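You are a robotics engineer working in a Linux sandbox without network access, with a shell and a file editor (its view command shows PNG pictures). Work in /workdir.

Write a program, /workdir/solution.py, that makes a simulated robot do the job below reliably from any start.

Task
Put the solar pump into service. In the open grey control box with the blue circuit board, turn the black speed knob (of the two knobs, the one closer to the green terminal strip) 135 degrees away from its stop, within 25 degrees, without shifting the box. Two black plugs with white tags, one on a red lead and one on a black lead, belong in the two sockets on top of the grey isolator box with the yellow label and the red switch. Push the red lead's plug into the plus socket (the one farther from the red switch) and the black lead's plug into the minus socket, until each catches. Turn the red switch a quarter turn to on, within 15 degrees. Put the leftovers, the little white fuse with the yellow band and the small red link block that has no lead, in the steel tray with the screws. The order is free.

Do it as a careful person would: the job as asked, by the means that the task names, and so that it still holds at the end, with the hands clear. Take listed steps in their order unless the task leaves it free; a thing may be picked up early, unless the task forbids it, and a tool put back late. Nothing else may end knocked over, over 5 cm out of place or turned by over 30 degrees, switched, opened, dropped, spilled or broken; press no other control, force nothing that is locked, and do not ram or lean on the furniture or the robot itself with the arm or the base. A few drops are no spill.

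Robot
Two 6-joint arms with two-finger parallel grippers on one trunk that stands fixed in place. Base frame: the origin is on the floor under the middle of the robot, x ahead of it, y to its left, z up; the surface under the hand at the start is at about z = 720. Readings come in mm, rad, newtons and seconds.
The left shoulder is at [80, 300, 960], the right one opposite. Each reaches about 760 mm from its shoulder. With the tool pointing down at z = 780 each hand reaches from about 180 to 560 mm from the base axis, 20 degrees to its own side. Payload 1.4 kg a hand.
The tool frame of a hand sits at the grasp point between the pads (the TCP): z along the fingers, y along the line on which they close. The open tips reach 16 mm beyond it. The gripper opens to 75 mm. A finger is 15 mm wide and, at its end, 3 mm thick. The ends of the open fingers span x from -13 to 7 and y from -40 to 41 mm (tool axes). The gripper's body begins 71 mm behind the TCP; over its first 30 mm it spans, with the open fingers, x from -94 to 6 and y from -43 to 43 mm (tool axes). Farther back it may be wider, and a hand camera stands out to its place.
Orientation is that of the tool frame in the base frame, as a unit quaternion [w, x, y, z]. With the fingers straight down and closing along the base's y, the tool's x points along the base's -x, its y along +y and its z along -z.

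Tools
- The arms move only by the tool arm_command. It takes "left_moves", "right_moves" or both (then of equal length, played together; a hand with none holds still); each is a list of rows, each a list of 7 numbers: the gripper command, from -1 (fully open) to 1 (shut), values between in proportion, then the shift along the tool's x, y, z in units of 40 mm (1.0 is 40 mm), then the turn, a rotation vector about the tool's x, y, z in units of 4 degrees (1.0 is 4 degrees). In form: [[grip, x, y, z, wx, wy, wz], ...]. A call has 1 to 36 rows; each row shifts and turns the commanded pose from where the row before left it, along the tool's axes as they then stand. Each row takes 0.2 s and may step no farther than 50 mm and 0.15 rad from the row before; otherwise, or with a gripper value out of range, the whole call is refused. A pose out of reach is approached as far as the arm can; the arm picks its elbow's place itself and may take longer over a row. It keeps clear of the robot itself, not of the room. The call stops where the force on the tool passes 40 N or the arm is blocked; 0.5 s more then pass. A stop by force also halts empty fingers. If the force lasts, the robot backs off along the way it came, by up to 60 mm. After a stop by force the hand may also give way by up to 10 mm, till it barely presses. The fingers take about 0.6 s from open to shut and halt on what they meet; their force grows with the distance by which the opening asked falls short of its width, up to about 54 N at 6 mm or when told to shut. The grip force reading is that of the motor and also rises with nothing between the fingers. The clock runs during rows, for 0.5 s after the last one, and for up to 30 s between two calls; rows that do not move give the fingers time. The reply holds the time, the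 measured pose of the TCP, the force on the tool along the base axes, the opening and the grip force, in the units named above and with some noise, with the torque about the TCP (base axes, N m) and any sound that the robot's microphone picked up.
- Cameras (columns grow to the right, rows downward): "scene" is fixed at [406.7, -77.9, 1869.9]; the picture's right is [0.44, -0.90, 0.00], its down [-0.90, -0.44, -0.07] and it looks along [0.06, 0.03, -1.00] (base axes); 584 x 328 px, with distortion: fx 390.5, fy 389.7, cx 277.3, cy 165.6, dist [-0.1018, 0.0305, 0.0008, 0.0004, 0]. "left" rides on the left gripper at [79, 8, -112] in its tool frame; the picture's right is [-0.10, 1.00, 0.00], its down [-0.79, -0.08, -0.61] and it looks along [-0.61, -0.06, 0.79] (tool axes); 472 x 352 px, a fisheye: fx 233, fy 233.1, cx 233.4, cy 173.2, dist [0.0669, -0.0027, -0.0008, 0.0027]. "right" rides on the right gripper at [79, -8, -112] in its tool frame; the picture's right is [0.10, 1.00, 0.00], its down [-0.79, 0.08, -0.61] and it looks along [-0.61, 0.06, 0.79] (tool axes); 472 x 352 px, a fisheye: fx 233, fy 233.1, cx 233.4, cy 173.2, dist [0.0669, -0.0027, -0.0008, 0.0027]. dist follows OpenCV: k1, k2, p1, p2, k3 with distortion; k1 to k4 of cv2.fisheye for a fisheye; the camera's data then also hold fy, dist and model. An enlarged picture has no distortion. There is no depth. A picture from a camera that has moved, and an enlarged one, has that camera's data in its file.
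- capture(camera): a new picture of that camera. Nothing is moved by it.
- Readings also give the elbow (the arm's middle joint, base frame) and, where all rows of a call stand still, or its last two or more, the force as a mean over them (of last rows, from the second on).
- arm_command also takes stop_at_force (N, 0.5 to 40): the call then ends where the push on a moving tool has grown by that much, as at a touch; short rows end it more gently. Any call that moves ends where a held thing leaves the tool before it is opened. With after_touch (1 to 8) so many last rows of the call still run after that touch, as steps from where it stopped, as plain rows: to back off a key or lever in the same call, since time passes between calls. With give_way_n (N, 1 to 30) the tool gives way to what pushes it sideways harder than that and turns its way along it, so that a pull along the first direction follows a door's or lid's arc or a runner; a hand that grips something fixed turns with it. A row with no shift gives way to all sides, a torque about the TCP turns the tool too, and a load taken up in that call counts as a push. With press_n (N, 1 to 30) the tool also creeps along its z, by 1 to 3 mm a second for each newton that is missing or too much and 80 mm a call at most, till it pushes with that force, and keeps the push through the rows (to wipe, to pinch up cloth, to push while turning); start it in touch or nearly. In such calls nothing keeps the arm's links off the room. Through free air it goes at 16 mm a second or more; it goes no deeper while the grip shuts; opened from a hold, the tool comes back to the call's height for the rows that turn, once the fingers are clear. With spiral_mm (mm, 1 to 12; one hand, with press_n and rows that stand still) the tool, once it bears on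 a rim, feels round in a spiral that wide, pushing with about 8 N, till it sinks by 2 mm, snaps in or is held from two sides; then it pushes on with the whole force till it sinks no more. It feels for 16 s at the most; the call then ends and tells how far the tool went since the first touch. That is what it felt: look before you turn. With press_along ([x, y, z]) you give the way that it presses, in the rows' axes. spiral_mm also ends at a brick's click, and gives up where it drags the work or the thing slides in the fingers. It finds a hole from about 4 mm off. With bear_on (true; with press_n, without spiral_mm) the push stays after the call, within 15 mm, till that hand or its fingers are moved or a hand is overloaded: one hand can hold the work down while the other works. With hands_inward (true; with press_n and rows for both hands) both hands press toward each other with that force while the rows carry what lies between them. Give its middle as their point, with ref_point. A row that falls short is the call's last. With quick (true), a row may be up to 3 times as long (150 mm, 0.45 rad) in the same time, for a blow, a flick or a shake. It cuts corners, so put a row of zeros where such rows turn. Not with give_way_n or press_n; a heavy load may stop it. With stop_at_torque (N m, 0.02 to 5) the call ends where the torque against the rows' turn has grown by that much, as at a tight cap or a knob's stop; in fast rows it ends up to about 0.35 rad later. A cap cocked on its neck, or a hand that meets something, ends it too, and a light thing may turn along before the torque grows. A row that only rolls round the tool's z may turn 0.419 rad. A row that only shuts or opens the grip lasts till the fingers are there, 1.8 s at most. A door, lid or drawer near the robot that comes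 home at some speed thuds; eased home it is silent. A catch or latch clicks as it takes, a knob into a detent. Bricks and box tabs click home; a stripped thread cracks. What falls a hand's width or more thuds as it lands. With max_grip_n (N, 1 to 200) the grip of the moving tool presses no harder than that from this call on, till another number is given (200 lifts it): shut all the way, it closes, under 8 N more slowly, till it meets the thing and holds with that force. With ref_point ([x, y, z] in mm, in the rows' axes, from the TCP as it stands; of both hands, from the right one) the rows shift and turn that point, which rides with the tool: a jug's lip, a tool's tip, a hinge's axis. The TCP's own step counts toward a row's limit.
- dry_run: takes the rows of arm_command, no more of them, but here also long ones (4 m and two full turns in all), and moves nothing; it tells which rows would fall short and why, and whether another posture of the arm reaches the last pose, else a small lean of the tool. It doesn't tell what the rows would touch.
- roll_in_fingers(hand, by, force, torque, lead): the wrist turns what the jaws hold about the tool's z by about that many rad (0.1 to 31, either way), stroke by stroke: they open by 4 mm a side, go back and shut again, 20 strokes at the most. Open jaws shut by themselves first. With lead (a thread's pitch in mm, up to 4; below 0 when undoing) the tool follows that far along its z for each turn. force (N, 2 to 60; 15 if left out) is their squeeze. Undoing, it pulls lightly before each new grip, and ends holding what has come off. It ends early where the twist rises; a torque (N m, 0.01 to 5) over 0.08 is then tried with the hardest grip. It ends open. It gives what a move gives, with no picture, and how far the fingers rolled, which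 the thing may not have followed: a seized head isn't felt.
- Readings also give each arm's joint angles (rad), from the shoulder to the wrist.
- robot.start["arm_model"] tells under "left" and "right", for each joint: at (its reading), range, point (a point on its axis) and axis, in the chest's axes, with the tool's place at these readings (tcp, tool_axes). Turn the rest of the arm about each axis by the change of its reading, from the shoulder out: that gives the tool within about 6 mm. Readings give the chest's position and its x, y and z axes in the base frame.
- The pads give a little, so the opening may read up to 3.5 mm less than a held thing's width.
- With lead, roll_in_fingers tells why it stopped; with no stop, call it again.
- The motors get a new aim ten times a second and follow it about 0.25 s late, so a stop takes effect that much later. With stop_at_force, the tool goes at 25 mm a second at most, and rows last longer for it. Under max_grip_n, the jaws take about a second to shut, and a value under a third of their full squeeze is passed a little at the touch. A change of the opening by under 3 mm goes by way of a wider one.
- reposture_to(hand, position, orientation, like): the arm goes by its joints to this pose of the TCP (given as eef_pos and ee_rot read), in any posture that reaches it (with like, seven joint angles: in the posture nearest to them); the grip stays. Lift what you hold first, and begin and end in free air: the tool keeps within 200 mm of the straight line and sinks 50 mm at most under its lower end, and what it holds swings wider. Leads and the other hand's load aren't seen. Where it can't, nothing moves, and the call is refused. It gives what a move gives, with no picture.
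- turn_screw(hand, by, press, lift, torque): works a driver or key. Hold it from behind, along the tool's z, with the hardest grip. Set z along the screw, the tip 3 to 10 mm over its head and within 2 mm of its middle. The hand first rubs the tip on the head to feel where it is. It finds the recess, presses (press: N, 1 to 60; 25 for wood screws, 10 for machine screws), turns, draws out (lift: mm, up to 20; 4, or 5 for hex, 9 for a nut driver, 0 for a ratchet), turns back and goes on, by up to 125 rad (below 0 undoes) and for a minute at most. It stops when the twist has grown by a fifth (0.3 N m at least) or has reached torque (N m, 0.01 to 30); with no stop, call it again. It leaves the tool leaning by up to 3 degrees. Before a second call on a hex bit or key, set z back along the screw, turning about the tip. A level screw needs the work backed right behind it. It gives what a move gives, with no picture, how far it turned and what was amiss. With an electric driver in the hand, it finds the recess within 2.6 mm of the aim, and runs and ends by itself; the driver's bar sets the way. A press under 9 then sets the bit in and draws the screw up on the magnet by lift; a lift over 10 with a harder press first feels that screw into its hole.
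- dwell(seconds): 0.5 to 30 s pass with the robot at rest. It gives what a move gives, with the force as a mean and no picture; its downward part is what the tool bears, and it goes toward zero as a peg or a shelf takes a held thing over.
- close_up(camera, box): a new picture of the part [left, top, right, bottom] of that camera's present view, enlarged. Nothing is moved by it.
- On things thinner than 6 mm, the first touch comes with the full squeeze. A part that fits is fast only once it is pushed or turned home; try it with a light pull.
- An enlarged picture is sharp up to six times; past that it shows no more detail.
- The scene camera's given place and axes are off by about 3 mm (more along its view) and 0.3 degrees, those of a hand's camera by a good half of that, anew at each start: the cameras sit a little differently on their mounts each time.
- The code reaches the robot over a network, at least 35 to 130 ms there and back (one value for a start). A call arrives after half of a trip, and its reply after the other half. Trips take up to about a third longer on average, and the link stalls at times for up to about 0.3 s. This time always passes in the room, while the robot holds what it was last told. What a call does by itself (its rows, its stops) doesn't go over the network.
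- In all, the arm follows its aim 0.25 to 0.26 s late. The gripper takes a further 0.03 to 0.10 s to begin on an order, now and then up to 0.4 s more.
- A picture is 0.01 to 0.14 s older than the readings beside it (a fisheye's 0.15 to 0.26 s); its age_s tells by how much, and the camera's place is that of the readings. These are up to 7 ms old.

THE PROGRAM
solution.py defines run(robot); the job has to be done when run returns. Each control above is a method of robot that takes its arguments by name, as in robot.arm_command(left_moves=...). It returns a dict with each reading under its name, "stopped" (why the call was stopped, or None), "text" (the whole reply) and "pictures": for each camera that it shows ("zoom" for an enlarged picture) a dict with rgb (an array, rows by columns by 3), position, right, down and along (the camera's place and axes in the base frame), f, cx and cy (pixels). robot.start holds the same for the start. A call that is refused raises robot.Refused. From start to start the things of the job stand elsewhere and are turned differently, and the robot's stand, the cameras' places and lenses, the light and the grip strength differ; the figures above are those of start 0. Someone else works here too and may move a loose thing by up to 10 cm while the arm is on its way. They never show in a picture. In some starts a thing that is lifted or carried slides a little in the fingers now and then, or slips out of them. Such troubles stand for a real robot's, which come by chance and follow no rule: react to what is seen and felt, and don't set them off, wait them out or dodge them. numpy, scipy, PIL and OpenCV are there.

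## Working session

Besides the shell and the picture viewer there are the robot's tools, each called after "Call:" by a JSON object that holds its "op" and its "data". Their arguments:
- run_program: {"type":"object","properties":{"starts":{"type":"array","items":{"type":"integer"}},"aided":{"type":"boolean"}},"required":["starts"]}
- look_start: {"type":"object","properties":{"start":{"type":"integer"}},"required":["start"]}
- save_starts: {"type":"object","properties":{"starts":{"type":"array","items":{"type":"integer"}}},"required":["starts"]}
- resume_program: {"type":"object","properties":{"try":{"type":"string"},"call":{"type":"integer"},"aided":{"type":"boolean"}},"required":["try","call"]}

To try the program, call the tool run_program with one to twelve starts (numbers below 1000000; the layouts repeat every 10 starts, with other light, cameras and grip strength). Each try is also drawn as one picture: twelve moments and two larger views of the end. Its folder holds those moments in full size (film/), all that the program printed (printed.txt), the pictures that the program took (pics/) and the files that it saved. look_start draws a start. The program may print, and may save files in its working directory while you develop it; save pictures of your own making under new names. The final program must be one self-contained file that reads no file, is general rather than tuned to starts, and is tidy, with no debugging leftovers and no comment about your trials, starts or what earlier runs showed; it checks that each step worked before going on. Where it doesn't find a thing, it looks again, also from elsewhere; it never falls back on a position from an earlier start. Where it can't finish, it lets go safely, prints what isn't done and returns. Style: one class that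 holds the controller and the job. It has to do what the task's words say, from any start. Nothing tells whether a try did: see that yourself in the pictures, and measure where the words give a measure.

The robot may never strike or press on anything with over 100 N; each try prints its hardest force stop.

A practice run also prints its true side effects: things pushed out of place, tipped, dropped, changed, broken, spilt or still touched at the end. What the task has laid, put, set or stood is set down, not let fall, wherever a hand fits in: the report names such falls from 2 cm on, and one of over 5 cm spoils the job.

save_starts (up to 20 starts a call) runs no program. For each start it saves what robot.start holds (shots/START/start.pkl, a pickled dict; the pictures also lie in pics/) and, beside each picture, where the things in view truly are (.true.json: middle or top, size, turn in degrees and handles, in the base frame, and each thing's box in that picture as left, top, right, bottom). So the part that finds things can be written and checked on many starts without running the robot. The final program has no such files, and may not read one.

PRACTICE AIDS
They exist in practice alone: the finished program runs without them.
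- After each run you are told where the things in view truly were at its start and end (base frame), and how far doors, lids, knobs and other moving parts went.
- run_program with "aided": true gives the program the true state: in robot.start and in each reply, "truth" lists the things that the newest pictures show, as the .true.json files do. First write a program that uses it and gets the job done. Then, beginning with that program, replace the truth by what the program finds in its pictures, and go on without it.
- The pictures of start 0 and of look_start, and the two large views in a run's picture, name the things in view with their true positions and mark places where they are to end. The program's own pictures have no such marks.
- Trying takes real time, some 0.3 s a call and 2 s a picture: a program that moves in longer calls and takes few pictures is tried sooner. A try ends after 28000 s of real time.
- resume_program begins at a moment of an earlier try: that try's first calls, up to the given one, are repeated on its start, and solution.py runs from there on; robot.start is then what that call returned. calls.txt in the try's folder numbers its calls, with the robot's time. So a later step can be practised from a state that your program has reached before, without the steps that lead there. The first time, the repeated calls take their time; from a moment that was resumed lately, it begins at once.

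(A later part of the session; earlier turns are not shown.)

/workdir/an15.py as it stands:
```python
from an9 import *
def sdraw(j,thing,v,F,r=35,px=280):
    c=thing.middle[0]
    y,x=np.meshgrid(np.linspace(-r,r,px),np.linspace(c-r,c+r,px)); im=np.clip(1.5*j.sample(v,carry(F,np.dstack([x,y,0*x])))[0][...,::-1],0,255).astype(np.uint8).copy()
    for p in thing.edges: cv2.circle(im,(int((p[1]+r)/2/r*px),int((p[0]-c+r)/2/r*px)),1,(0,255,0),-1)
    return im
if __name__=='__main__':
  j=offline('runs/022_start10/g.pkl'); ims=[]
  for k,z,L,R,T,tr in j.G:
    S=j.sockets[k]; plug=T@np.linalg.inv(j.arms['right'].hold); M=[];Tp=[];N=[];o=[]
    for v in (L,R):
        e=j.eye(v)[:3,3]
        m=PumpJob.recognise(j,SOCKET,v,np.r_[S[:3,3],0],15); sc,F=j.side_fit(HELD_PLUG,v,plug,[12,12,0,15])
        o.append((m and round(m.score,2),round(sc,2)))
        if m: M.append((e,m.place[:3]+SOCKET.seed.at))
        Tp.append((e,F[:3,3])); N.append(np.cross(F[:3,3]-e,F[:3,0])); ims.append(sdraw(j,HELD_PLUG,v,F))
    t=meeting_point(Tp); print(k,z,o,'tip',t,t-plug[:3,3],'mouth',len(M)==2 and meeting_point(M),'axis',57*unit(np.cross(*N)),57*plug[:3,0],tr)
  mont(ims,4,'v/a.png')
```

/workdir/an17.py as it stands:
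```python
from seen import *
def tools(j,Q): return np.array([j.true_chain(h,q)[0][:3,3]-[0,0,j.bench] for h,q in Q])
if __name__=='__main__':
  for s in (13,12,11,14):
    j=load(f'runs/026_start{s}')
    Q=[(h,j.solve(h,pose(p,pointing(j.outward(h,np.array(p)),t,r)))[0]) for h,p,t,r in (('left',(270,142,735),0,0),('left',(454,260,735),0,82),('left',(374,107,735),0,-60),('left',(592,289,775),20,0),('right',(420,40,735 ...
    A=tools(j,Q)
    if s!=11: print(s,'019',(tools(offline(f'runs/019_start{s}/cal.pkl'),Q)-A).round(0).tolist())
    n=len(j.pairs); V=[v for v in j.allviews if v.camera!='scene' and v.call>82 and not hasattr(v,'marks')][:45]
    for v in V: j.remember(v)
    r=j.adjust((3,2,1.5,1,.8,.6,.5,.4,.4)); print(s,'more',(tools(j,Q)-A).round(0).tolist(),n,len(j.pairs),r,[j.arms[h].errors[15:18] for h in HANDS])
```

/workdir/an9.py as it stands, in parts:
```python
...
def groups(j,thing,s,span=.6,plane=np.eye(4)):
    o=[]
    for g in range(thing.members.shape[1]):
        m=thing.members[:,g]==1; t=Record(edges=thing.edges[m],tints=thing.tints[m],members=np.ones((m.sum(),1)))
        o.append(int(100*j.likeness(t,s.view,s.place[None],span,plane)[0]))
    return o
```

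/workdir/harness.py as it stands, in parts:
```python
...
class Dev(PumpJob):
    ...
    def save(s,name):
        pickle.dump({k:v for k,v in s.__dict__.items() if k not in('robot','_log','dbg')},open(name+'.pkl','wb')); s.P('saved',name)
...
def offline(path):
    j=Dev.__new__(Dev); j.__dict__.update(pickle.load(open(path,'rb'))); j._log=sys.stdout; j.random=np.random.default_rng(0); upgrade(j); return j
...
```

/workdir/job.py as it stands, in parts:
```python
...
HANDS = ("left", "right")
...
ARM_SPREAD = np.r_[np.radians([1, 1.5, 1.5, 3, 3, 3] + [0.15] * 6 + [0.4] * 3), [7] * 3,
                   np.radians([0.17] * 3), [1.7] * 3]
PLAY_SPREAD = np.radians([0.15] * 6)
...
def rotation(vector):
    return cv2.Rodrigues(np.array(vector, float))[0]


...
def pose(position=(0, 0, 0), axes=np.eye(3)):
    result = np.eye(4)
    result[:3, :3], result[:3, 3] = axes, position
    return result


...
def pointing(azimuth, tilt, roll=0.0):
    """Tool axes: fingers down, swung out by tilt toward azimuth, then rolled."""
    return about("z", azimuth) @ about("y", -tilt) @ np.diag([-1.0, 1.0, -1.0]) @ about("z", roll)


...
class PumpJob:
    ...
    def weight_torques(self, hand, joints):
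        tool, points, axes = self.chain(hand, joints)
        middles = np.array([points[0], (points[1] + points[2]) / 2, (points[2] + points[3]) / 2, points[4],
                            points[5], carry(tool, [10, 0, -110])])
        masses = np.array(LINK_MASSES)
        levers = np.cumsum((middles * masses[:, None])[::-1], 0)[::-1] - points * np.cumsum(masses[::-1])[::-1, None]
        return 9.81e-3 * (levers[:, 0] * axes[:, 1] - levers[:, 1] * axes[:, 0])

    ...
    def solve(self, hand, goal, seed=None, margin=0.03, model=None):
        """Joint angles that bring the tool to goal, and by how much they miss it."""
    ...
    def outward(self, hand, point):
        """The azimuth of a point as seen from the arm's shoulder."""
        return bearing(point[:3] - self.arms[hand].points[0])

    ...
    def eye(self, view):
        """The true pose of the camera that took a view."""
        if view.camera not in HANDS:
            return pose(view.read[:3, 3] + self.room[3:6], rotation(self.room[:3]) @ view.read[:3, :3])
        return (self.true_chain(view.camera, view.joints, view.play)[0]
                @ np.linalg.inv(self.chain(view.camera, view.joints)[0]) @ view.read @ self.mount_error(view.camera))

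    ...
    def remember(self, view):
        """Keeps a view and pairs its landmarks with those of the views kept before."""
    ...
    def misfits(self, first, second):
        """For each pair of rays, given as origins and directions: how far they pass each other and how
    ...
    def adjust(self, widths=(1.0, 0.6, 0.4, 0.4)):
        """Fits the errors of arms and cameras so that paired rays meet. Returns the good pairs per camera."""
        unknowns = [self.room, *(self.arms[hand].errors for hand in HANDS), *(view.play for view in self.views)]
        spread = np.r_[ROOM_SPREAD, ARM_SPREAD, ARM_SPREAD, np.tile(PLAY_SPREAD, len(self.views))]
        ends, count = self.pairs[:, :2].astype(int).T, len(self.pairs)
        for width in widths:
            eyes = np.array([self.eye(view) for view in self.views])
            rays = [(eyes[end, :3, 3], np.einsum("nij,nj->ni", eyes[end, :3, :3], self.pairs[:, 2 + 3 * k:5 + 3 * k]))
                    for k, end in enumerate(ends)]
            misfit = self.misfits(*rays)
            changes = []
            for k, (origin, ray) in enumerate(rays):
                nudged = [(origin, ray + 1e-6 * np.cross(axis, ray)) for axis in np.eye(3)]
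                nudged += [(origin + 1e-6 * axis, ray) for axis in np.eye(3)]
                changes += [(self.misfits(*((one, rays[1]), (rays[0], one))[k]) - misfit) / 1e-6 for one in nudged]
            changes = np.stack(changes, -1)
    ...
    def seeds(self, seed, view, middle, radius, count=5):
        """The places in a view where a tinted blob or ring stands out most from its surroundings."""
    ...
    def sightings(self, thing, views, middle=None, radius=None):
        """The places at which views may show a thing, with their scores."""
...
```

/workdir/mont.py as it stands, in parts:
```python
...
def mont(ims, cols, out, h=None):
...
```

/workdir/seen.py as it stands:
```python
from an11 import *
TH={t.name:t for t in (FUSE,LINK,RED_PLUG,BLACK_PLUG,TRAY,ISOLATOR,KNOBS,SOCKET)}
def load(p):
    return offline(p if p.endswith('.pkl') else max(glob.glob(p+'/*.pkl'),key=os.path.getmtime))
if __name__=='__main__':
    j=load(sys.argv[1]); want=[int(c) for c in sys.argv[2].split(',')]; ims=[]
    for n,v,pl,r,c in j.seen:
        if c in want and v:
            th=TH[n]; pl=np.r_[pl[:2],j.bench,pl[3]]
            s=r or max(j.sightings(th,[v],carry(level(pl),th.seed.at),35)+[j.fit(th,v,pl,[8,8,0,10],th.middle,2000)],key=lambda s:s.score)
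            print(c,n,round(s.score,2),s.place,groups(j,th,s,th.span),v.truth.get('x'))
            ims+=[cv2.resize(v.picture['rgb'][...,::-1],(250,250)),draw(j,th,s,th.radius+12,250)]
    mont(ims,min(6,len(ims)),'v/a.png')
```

```bash
cd /workdir; cat > an18.py <<'E'
from an17 import *
import job
BASE=job.ARM_SPREAD.copy()
class X(Dev):
    def true_chain(s,hand,joints,play=0.0,full=False):
        arm=s.arms[hand]; e=arm.errors; tilt=rotation(e[12:15])
        turn,shift=tilt,arm.points[0]-tilt@arm.points[0]+e[15:18]
        q=joints+e[:6]+e[6:12]*s.weight_torques(hand,joints)+play+e[60:66]*np.sin(joints-arm.zero)+e[66:72]*(np.cos(joints-arm.zero)-1)
        P,A,R=np.empty((6,3)),np.empty((6,3)),[]
        for i in range(6):
            P[i],A[i]=turn@arm.points[i]+shift,turn@arm.axes[i]
            turn=turn@rotation(arm.axes[i]*(q[i]-arm.zero[i]))@rotation(e[42+3*i:45+3*i]); R.append(turn)
            shift=P[i]-turn@arm.points[i]+turn@e[24+3*i:27+3*i]
        return (pose(shift,turn)@arm.tool,P,A)+((R,) if full else ())
    def view_slopes(s,index,eye,count):
        v=s.views[index]; S=np.zeros((6,count))
        if v.camera not in HANDS: S[:,:6]=np.eye(6); return S
        _,P,A,R=s.true_chain(v.camera,v.joints,v.play,True); z=s.arms[v.camera].zero
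        J=np.vstack([A.T,np.cross(A,eye[:3,3]-P).T]); B=np.eye(6); B[3:,:3]=np.cross(np.eye(3),eye[:3,3]-P[0]).T
        f=7+72*HANDS.index(v.camera)
        S[:,f:f+72]=np.hstack([J,J*s.weight_torques(v.camera,v.joints),B,np.kron(np.eye(2),eye[:3,:3])]+[np.vstack([0*r,r]) for r in R]+[np.vstack([r,np.cross(r.T,eye[:3,3]-p).T]) for r,p in zip(R,P)]+[J*np.sin(v.joints-z),J*(np.cos(v.joints-z)-1)])
        f=count-6*(len(s.views)-index); S[:,f:f+6]=J; return S
def full(s):
    p=f'/workdir/v/full{s}.pkl'
    if os.path.exists(p): return offline(p)
    j=load(f'runs/026_start{s}')
    for v in [v for v in j.allviews if v.camera!='scene' and v.call>82 and not hasattr(v,'marks')][:45]: j.remember(v)
    j.adjust((3,2,1.5,1,.8,.6,.5,.4,.4)); j._log=open(os.devnull,'w'); j.save(p[:-4]); return offline(p)
def cost(j):
    eyes=np.array([j.eye(v) for v in j.views]); E=j.pairs[:,:2].astype(int).T
    m=j.misfits(*[(eyes[e,:3,3],np.einsum('nij,nj->ni',eyes[e,:3,:3],j.pairs[:,2+3*k:5+3*k])) for k,e in enumerate(E)])
    pl=np.array([v.play for v in j.views if v.camera!='scene'])
    return round(float((m[:,0]**2/(m[:,0]**2+.16)).sum())),round(float(((pl/PLAY_SPREAD)**2).sum())),round(sum(float(((j.arms[h].errors/job.ARM_SPREAD)**2).sum()) for h in HANDS))
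if __name__=='__main__':
  for s in (13,12,11,14):
    j0=full(s); Q=[(h,j0.solve(h,pose(p,pointing(j0.outward(h,np.array(p)),t,r)))[0]) for h,p,t,r in (('left',(270,142,735),0,0),('left',(454,260,735),0,82),('left',(374,107,735),0,-60),('left',(592,289,775),20,0),('right',(420,40,735),22,80),('right',(665,-228,805),50,0))]
    A=tools(j0,Q)
    for name,l,r,g,b in (('none',0,0,0,7),('len',3,0,0,7),('axes',0,.5,0,7),('gear',0,0,1.5,7),('all',3,.5,1.5,3)):
        j=full(s); j.__class__=X; job.ARM_SPREAD=np.r_[BASE,[l+1e-4]*18,np.radians([r+1e-4]*18),np.radians([g+1e-4]*12)]; job.ARM_SPREAD[15:18]=b
        for h in HANDS: j.arms[h].errors=np.r_[j.arms[h].errors,np.zeros(48)]
        j.adjust((1.5,1,.8,.6,.5,.4,.4,.4,.4)); print(s,name,cost(j),(tools(j,Q)-A)[:,2].round(0),[j.arms[h].errors[15:18].round(0).tolist() for h in HANDS])
    job.ARM_SPREAD=BASE
E
python3 an18.py
```

```text
13 none (1348, 58, 32) [0. 1. 0. 1. 0. 1.] [[14.0, 1.0, 1.0], [-22.0, -2.0, -7.0]]
13 len (1341, 56, 27) [-1.  0. -0.  1.  1.  0.] [[16.0, -1.0, -1.0], [-18.0, 1.0, -4.0]]
13 axes (1343, 56, 32) [-1. -0. -0.  0.  0.  1.] [[14.0, 1.0, 0.0], [-22.0, -1.0, -7.0]]
13 gear (1333, 50, 32) [-1. -1. -1. -0.  4.  4.] [[16.0, 1.0, -1.0], [-21.0, -0.0, -4.0]]
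13 all (1340, 45, 39) [-2. -1. -1. -0.  3.  2.] [[9.0, -1.0, 0.0], [-10.0, 0.0, -1.0]]
12 none (1150, 41, 23) [0. 0. 0. 0. 0. 0.] [[4.0, -0.0, 2.0], [5.0, -5.0, -2.0]]
12 len (1145, 40, 16) [0. 0. 0. 1. 3. 2.] [[4.0, -1.0, -1.0], [5.0, -4.0, -2.0]]
12 axes (1145, 34, 23) [0. 0. 0. 1. 1. 0.] [[4.0, -0.0, 1.0], [5.0, -5.0, -2.0]]
12 gear (1145, 34, 19) [0. 1. 1. 0. 1. 1.] [[6.0, -0.0, 1.0], [6.0, -4.0, -1.0]]
12 all (1140, 26, 14) [ 0.  0.  1. -0.  3.  1.] [[2.0, 1.0, 0.0], [1.0, -2.0, -0.0]]
11 none (891, 42, 17) [0. 0. 0. 0. 0. 0.] [[8.0, -1.0, 0.0], [-8.0, -4.0, -4.0]]
11 len (884, 39, 17) [-2. -2. -2. -1.  0.  2.] [[7.0, -3.0, 0.0], [-7.0, -1.0, -2.0]]
11 axes (880, 35, 20) [0. 0. 0. 0. 0. 0.] [[8.0, -3.0, 0.0], [-8.0, -4.0, -3.0]]
11 gear (885, 35, 17) [-1. -1. -1. -0.  2.  2.] [[8.0, -1.0, -2.0], [-8.0, -3.0, -2.0]]
11 all (874, 30, 20) [-3. -3. -3. -2.  1.  1.] [[5.0, -1.0, -0.0], [-5.0, 0.0, -0.0]]
14 none (773, 31, 17) [ 0.  0.  0.  0. -0.  0.] [[-6.0, -2.0, -1.0], [4.0, 6.0, 1.0]]
14 len (768, 29, 14) [-0. -0. -0. -0.  1. -1.] [[-6.0, -2.0, -0.0], [6.0, 6.0, -0.0]]
14 axes (769, 26, 17) [-1. -1. -0. -1. -0. -0.] [[-5.0, -2.0, -1.0], [4.0, 6.0, 1.0]]
14 gear (769, 24, 17) [1. 1. 1. 1. 1. 1.] [[-4.0, -2.0, -2.0], [4.0, 5.0, 1.0]]
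14 all (765, 20, 15) [ 1.  1.  1.  0.  1. -0.] [[-3.0, -3.0, -0.0], [3.0, 4.0, -0.0]]
```

```bash
cd /workdir; sed -n '/^32[4-9] /p;/^33[0-3] /p' runs/026_start12/log.txt | cut -c1-120; python3 - <<'E'
from an15 import *
from seen import load
ims=[]
j=load('runs/026_start12')
for v in j.allviews:
    if v.call in (328,330,333): ims.append(v.picture['rgb'][::-1,::-1,::-1].copy())
j=load('runs/026_start14')
for n,v,pl,r,c in j.seen:
    if c==148:
        s=j.fit(TRAY,v,pl,[8,8,0,10],TRAY.middle,2000); print(s.score,groups(j,TRAY,s,2)); ims.append(v.picture['rgb'][...,::-1].copy())
j=load('runs/026_start13')
for n,v,pl,r,c in j.seen:
    if c==236:
        pl=np.r_[pl[:2],j.bench,0]; print(j.seeds(SOCKET.seed,v,pl[:3],16),[(round(s.score,2),s.place) for s in j.sightings(SOCKET,[v],pl[:3],25)])
mont(ims,4,'v/a.png',380)
E
```

```text
330 see socket l NONE near [ 631.5 -147.3] | None
330 sight None
333 see socket l NONE near [ 631.5 -147.3] | None
333 sight None
0.4026284758809735 [83, 19, 62, 86, 26, 73]
[[ 645.6 -137.   790.3]
 [ 666.1 -127.5  790.3]
 [ 655.6 -127.5  790.3]
 [ 634.6 -147.   790.3]
 [ 662.6 -155.5  790.3]] [(np.float64(0.35), array([ 676.5, -137.4,  719.3,  -76.3])), (np.float64(0.09), array([ 644.9, -137.6,  719.3,  -10.2])), (np.float64(0.12), array([ 629.8, -137. ,  719.3,  -52.5])), (np.float64(0.09), array([ 631.4, -146. ,  719.3,  121.2])), (np.float64(0.16), array([ 629.7, -119.5,  719.3,   15.5]))]
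```

View /workdir/v/a.png

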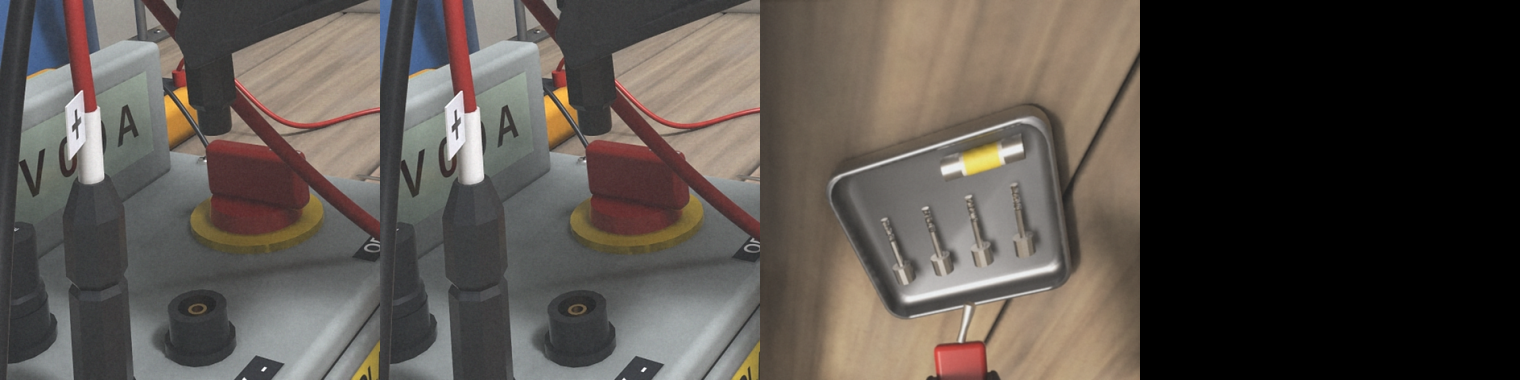

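```bash
cd /workdir && ls && cat build.sh && wc -l src/*.py && cat src/00_head.py src/05_things.py
```

```text
__pycache__
an1.py
an10.py
an11.py
an12.py
an13.py
an14.py
an15.py
an16.py
an17.py
an18.py
an2.py
an3.py
an4.py
an5.py
an6.py
an7.py
an8.py
an9.py
ba.py
ba2.py
ba3.py
build.sh
dev.py
devjob.py
ds.py
exp_insert.py
harness.py
job.py
kin.py
lg.sh
mont.py
mz.sh
pics
reg.py
runs
seen.py
shots
solution.py
src
start0
sub.py
t1.py
v
#!/bin/bash
cd /workdir; cat src/*.py > job.py; python3 -c "import job"
  186 src/00_head.py
   63 src/05_things.py
  242 src/10_core.py
  254 src/20_cam.py
   86 src/30_see.py
   75 src/35_find.py
  134 src/40_handle.py
  339 src/50_job.py
 1379 total
"""Puts the solar pump into service: leftovers in the tray, knob set, plugs in, isolator on.

Lengths are in mm and angles in degrees, except joint angles (rad). Poses are 4x4 matrices in the
base frame. The arms' readings are corrected by a model that is fitted to the cameras' pictures.
"""
from types import SimpleNamespace as Record

import cv2
import numpy as np
from scipy import sparse
from scipy.spatial.transform import Rotation

KNOB_TURN, SWITCH_TURN = 135.0, 90.0
SEATED_DEPTH = 6.0

HANDS = ("left", "right")
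SIDE = {"left": 1, "right": -1}
JOINTS = [0, 1, 3, 4, 5, 6]
UP = np.array([0.0, 0.0, 1.0])
BENCH_HEIGHT = 720.0
BENCH_AREA = (130, 860, -560, 620)
STAND_FRONT, STAND_TOP = 170.0, 868.0
FINGER_TIP = 16.0
FULL_OPENING = 75.0
LINK_MASSES = (0.0, 1.2, 1.0, 0.45, 0.4, 0.7)
JOINT_STIFFNESS = np.array([80.0, 80.0, 80.0, 10.0, 10.0, 10.0])
DEAD_BAND = np.radians([0.2, 0.62, 0.45, 0.42, 0.3, 0.28])
RUN_UP = np.radians([1.0, 1.6, 1.5, 2.0, 1.6, 1.6])

# Corners of the gripper's body, its camera and the wrist, in the tool frame.
HAND_OUTLINE = np.array([(x, side * y, z) for side in (-1, 1) for x, y, z in (
    (-94, 30, -71), (-94, 30, -130), (-60, 45, -71), (-60, 45, -130), (6, 43, -71), (6, 43, -110), (93, 22, -98),
    (93, 22, -127), (-44, 45, -170), (-100, 25, -170))], float)

# Expected spread of the unknowns: the scene camera's turn and shift and the bench's height; for each
# arm its joint offsets, joint sag, base turn and shift and camera turn and shift; for each picture
# the play in the joints.
ROOM_SPREAD = np.r_[np.radians([0.3] * 3), 3, 3, 5, 6]
ARM_SPREAD = np.r_[np.radians([1, 1.5, 1.5, 3, 3, 3] + [0.15] * 6 + [0.4] * 3), [7] * 3,
                   np.radians([0.17] * 3), [1.7] * 3]
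PLAY_SPREAD = np.radians([0.15] * 6)

# Tints: weights on the logarithms of red, green and blue.
BRIGHT = np.array([1.0, 1.0, 1.0])
DARK = np.array([-2.5, -0.5, 0.0])
WHITE = np.array([-0.5, 1.0, 2.0])
YELLOW = np.array([1.5, 1.5, -3.0])
RED = np.array([3.0, -2.0, -1.0])
GREEN = np.array([-3.0, 6.0, -3.0])
BLUE = np.array([-4.0, 0.0, 4.0])


def other(hand):
    return HANDS[1 - HANDS.index(hand)]


def unit(vector):
    return vector / np.linalg.norm(vector, axis=-1, keepdims=True)


def rotation(vector):
    return cv2.Rodrigues(np.array(vector, float))[0]


def rotation_vector(matrix):
    return Rotation.from_matrix(matrix).as_rotvec()


def about(axis, degrees):
    return rotation(np.radians(degrees) * np.eye(3)["xyz".index(axis)])


def heading(degrees):
    return np.array([np.cos(np.radians(degrees)), np.sin(np.radians(degrees)), 0.0])


def bearing(vector):
    return np.degrees(np.arctan2(vector[1], vector[0]))


def wrap(degrees, period=360.0):
    return (degrees + period / 2) % period - period / 2


def pose(position=(0, 0, 0), axes=np.eye(3)):
    result = np.eye(4)
    result[:3, :3], result[:3, 3] = axes, position
    return result


def shifted(frame, shift):
    return pose(frame[:3, 3] + shift, frame[:3, :3])


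def carry(frame, points):
    return np.asarray(points) @ frame[:3, :3].T + frame[:3, 3]


def pointing(azimuth, tilt, roll=0.0):
    """Tool axes: fingers down, swung out by tilt toward azimuth, then rolled."""
    return about("z", azimuth) @ about("y", -tilt) @ np.diag([-1.0, 1.0, -1.0]) @ about("z", roll)


def blend(first, second, share):
    swing = rotation_vector(second[:3, :3] @ first[:3, :3].T)
    return pose(first[:3, 3] + share * (second[:3, 3] - first[:3, 3]), rotation(share * swing) @ first[:3, :3])


def gap(first, second):
    """Distance and angle between two poses."""
    return (np.linalg.norm(first[:3, 3] - second[:3, 3]),
            np.degrees(np.linalg.norm(rotation_vector(first[:3, :3] @ second[:3, :3].T))))


def level(place):
    """The pose that belongs to a place: x, y, z and turn."""
    return pose(place[:3], about("z", place[3]))


def meeting_point(lines):
    """The point nearest to some lines, each given by two points."""
    across = [np.eye(3) - np.outer(unit(end - start), unit(end - start)) for start, end in lines]
    return np.linalg.solve(sum(across), sum(matrix @ line[0] for matrix, line in zip(across, lines)))


def blur(image, sigma):
    return cv2.GaussianBlur(image, (0, 0), sigma)


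def local_mean(image, valid, sigma):
    weight = valid.astype(np.float32)
    return blur(image * weight, sigma) / (blur(weight, sigma) + 1e-6)


def edge(start, end, height, count=6):
    """Points on a straight edge whose inner side is to its left, each with its outward normal."""
    start, end = np.array([*start, height], float), np.array([*end, height], float)
    points = start + (np.arange(count)[:, None] + 0.5) / count * (end - start)
    return np.hstack([points, np.tile(np.cross(unit(end - start), UP), (count, 1))])


def flanks(first, last, half_width, height, count=6):
    """Both long edges of a bar that lies along x."""
    return np.vstack([edge((first, -half_width), (last, -half_width), height, count),
                      edge((last, half_width), (first, half_width), height, count)])


def butt(x, half_width, height, facing, count=4):
    """The end of a bar that lies along x."""
    return edge((x, -facing * half_width), (x, facing * half_width), height, count)


def circle(middle, radius, height, first=0, last=360, count=16):
    normals = np.array([heading(first + (i + 0.5) / count * (last - first)) for i in range(count)])
    return np.hstack([np.array([*middle, height]) + radius * normals, normals])


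def wide(edges, factor):
    """Edges whose sides are compared farther apart."""
    return edges * [1, 1, 1, factor, factor, factor]


def ring(tint, middle, inner, outer, height):
    return (tint, circle(middle, outer, height)), (-tint, circle(middle, inner, height))


def pattern(name, seed, *groups, hint=None, span=0.6, other_looks=(), **facts):
    """How a thing looks: groups of edges, each with the tint that is stronger on its inner side. Every group has
    to show; a hint is a group that may be missing."""
    sizes = np.array([len(edges) for _, edges in groups])
    members = np.repeat(np.eye(len(sizes)), sizes, 0)
    if hint:
        groups += (hint,)
        members = np.vstack([members, np.tile(0.3 * sizes / len(hint[1]), (len(hint[1]), 1))])
    edges = np.vstack([edges for _, edges in groups])
    middle = (edges[:, :3].min(0) + edges[:, :3].max(0)) / 2
    return Record(name=name, seed=seed, span=span, other_looks=other_looks, edges=edges, members=members,
                  tints=np.vstack([[tint] * len(edges) for tint, edges in groups]), middle=middle,
                  radius=np.linalg.norm(edges[:, :3] - middle, axis=1).max(), **facts)


def blob(tint, size, at, reach, hollow=False):
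    """Where the search for a thing begins: within reach of a blob or ring, which lies at a point of its frame."""
    return Record(tint=tint, size=size, at=np.array(at, float), reach=reach, hollow=hollow)


# The things, each in its own frame: x along it and z up from the bench. Those that are handled have a width, the
# point at which they are held, the squeeze in N and how far they reach from that point along x.
FUSE = pattern(
    "fuse", blob(YELLOW, 4, (0, 0, 7), 3),
    (YELLOW, edge((-6.5, -5), (6.5, -5), 5)), (YELLOW, edge((6.5, 5), (-6.5, 5), 5)),
    (YELLOW, butt(7.5, 3.5, 9, 1)), (YELLOW, butt(-7.5, 3.5, 9, -1)),
    good=0.7, span=1.0, width=10.0, hold=(0, 0, 5), squeeze=15, ends=(-19, 19), symmetry=180)
LINK = pattern(
    "link block", blob(RED, 6, (-6, 0, 10), 7),
    (RED, edge((-15, -7.5), (14, -7.5), 9, 8)), (RED, edge((14, 7.5), (-15, 7.5), 9, 8)), (RED, butt(-16, 7, 9, -1, 6)),
    (RED, wide(np.vstack([edge((14, -7), (14, -3.5), 11, 2), edge((14, 3.5), (14, 7), 11, 2)]), 3)),
    (-RED, np.vstack([flanks(0, 12, 2.5, 9, 4), butt(-3, 2, 9, -1, 2)])),
    good=0.58, span=1.0, width=16.0, hold=(0, 0, 6), squeeze=20, ends=(-26, 16), symmetry=360)
PLUG_BODY = np.vstack([flanks(-56, -11, 8.1, 8, 10), flanks(-8, -1, 5, 8, 2), butt(0, 4, 8, 1)])
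ROLLED_PLUG = pattern(
    "plug whose tag points any way", blob(-BRIGHT, 7, (-35, 0, 8), 18),
    (-BRIGHT, PLUG_BODY), (-BRIGHT, wide(PLUG_BODY[:20], 4)), (-BRIGHT, wide(PLUG_BODY[20:], 3)),
    (WHITE, wide(flanks(-77, -68, 3.5, 8, 3), 1.5)), (WHITE, wide(butt(-66, 2.5, 10, 1, 3), 2)),
    (WHITE, wide(butt(-86, 2, 10, -1, 3), 4)))
RED_PLUG, BLACK_PLUG = (pattern(
    f"{lead} lead's plug", blob(WHITE, 5, (-84, -8, 8), 5),
    (WHITE, edge((-67, 3.5), (-85, 3.5), 8)), (WHITE, edge((-76, -3.5), (-67, -3.5), 8, 3)),
    (WHITE, butt(-66, 2.5, 10, 1, 3)), (WHITE, butt(-85.5, 2.5, 10, -1, 3)),
    (WHITE, np.vstack([edge((-92, -5), (-92, -17), 8, 4), edge((-91, -17.5), (-79, -17.5), 8, 4),
                       edge((-78, -17), (-78, -6), 8, 4)])),
    (-WHITE, np.vstack([edge((-83.8, -15), (-83.8, -6), 8, 2), edge((-86.2, -6), (-86.2, -15), 8, 2)])),
    hint=(-BRIGHT, PLUG_BODY), other_looks=[ROLLED_PLUG], good=0.55,
    width=16.2, hold=(-32, 0, 8), squeeze=60, symmetry=360, lead=lead) for lead in ("red", "black"))
TRAY = pattern(
    "tray", blob(BLUE + 0.3 * WHITE, 24, (0, 0, 5), 24),
    *((1.5 * BLUE, side) for side in (edge((-44, -45), (44, -45), 15, 10), edge((44, 45), (-44, 45), 15, 10),
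                                      butt(55, 34, 15, 1, 8), butt(-55, 34, 15, -1, 8))),
    (BRIGHT, flanks(-40, 40, 38.5, 3, 8)), (BRIGHT, np.vstack([butt(48, 30, 3, 1, 6), butt(-48, 30, 3, -1, 6)])),
    good=0.45, span=2.0)
SOCKET_PLACES = {"red": (-25, 125.3, 71), "black": (-25, 79.3, 71)}
ISOLATOR = pattern(
    "isolator", blob(RED, 13, (0, 0, 72), 10),
    (YELLOW, circle((0, 0), 26.3, 64)), (RED, circle((0, 0), 18, 68)),
    *((-BRIGHT, circle(place[:2], 12.5, 65)) for place in SOCKET_PLACES.values()),
    good=0.5, span=2.0)
SOCKET = pattern("socket", blob(YELLOW, 2, (0, 0, 71), 1), *ring(YELLOW + BRIGHT, (0, 0), 1.5, 2.8, 71), good=0.5)
SWITCH_MARK = pattern(
    "switch's mark", None, (WHITE, edge((10, -1.1), (21, -1.1), 91)), (WHITE, edge((21, 1.1), (10, 1.1), 91)),
    (WHITE, butt(8.5, 0.5, 91, -1)), good=0.5, span=1.0)
KNOBS = pattern(
    "knobs", blob(BRIGHT, 5.5, (0, 0, 59.5), 0.5, hollow=True),
    *ring(BRIGHT, (0, 0), 4.7, 6.2, 59.5), *ring(BRIGHT, (32.3, 0), 4.7, 6.2, 59.5),
    (GREEN, wide(edge((-28.3, 12), (-28.3, 45), 45, 12), 3)),
    good=0.55)
HELD_PLUG = pattern(
    "held plug", None,
    (DARK, flanks(-7.5, -1, 5.1, 0, 5)), (DARK, butt(0, 3, 4, 1)), (DARK, wide(flanks(-23, -11, 8.5, 0), 2)),
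    good=0.45)
STANDING_PLUG = pattern(
    "standing plug", None,
    (DARK, wide(flanks(-56, -16, 8.4, 0, 10), 2)), (DARK, wide(flanks(-65, -63, 5.5, 0, 2), 3)),
    (WHITE, wide(butt(-66, 2, 3, 1), 2)),
    good=0.5)

# A plug that stands tip down in a socket's frame, whose x points away from the arm.
UPRIGHT = about("z", 180) @ about("y", 90)
```

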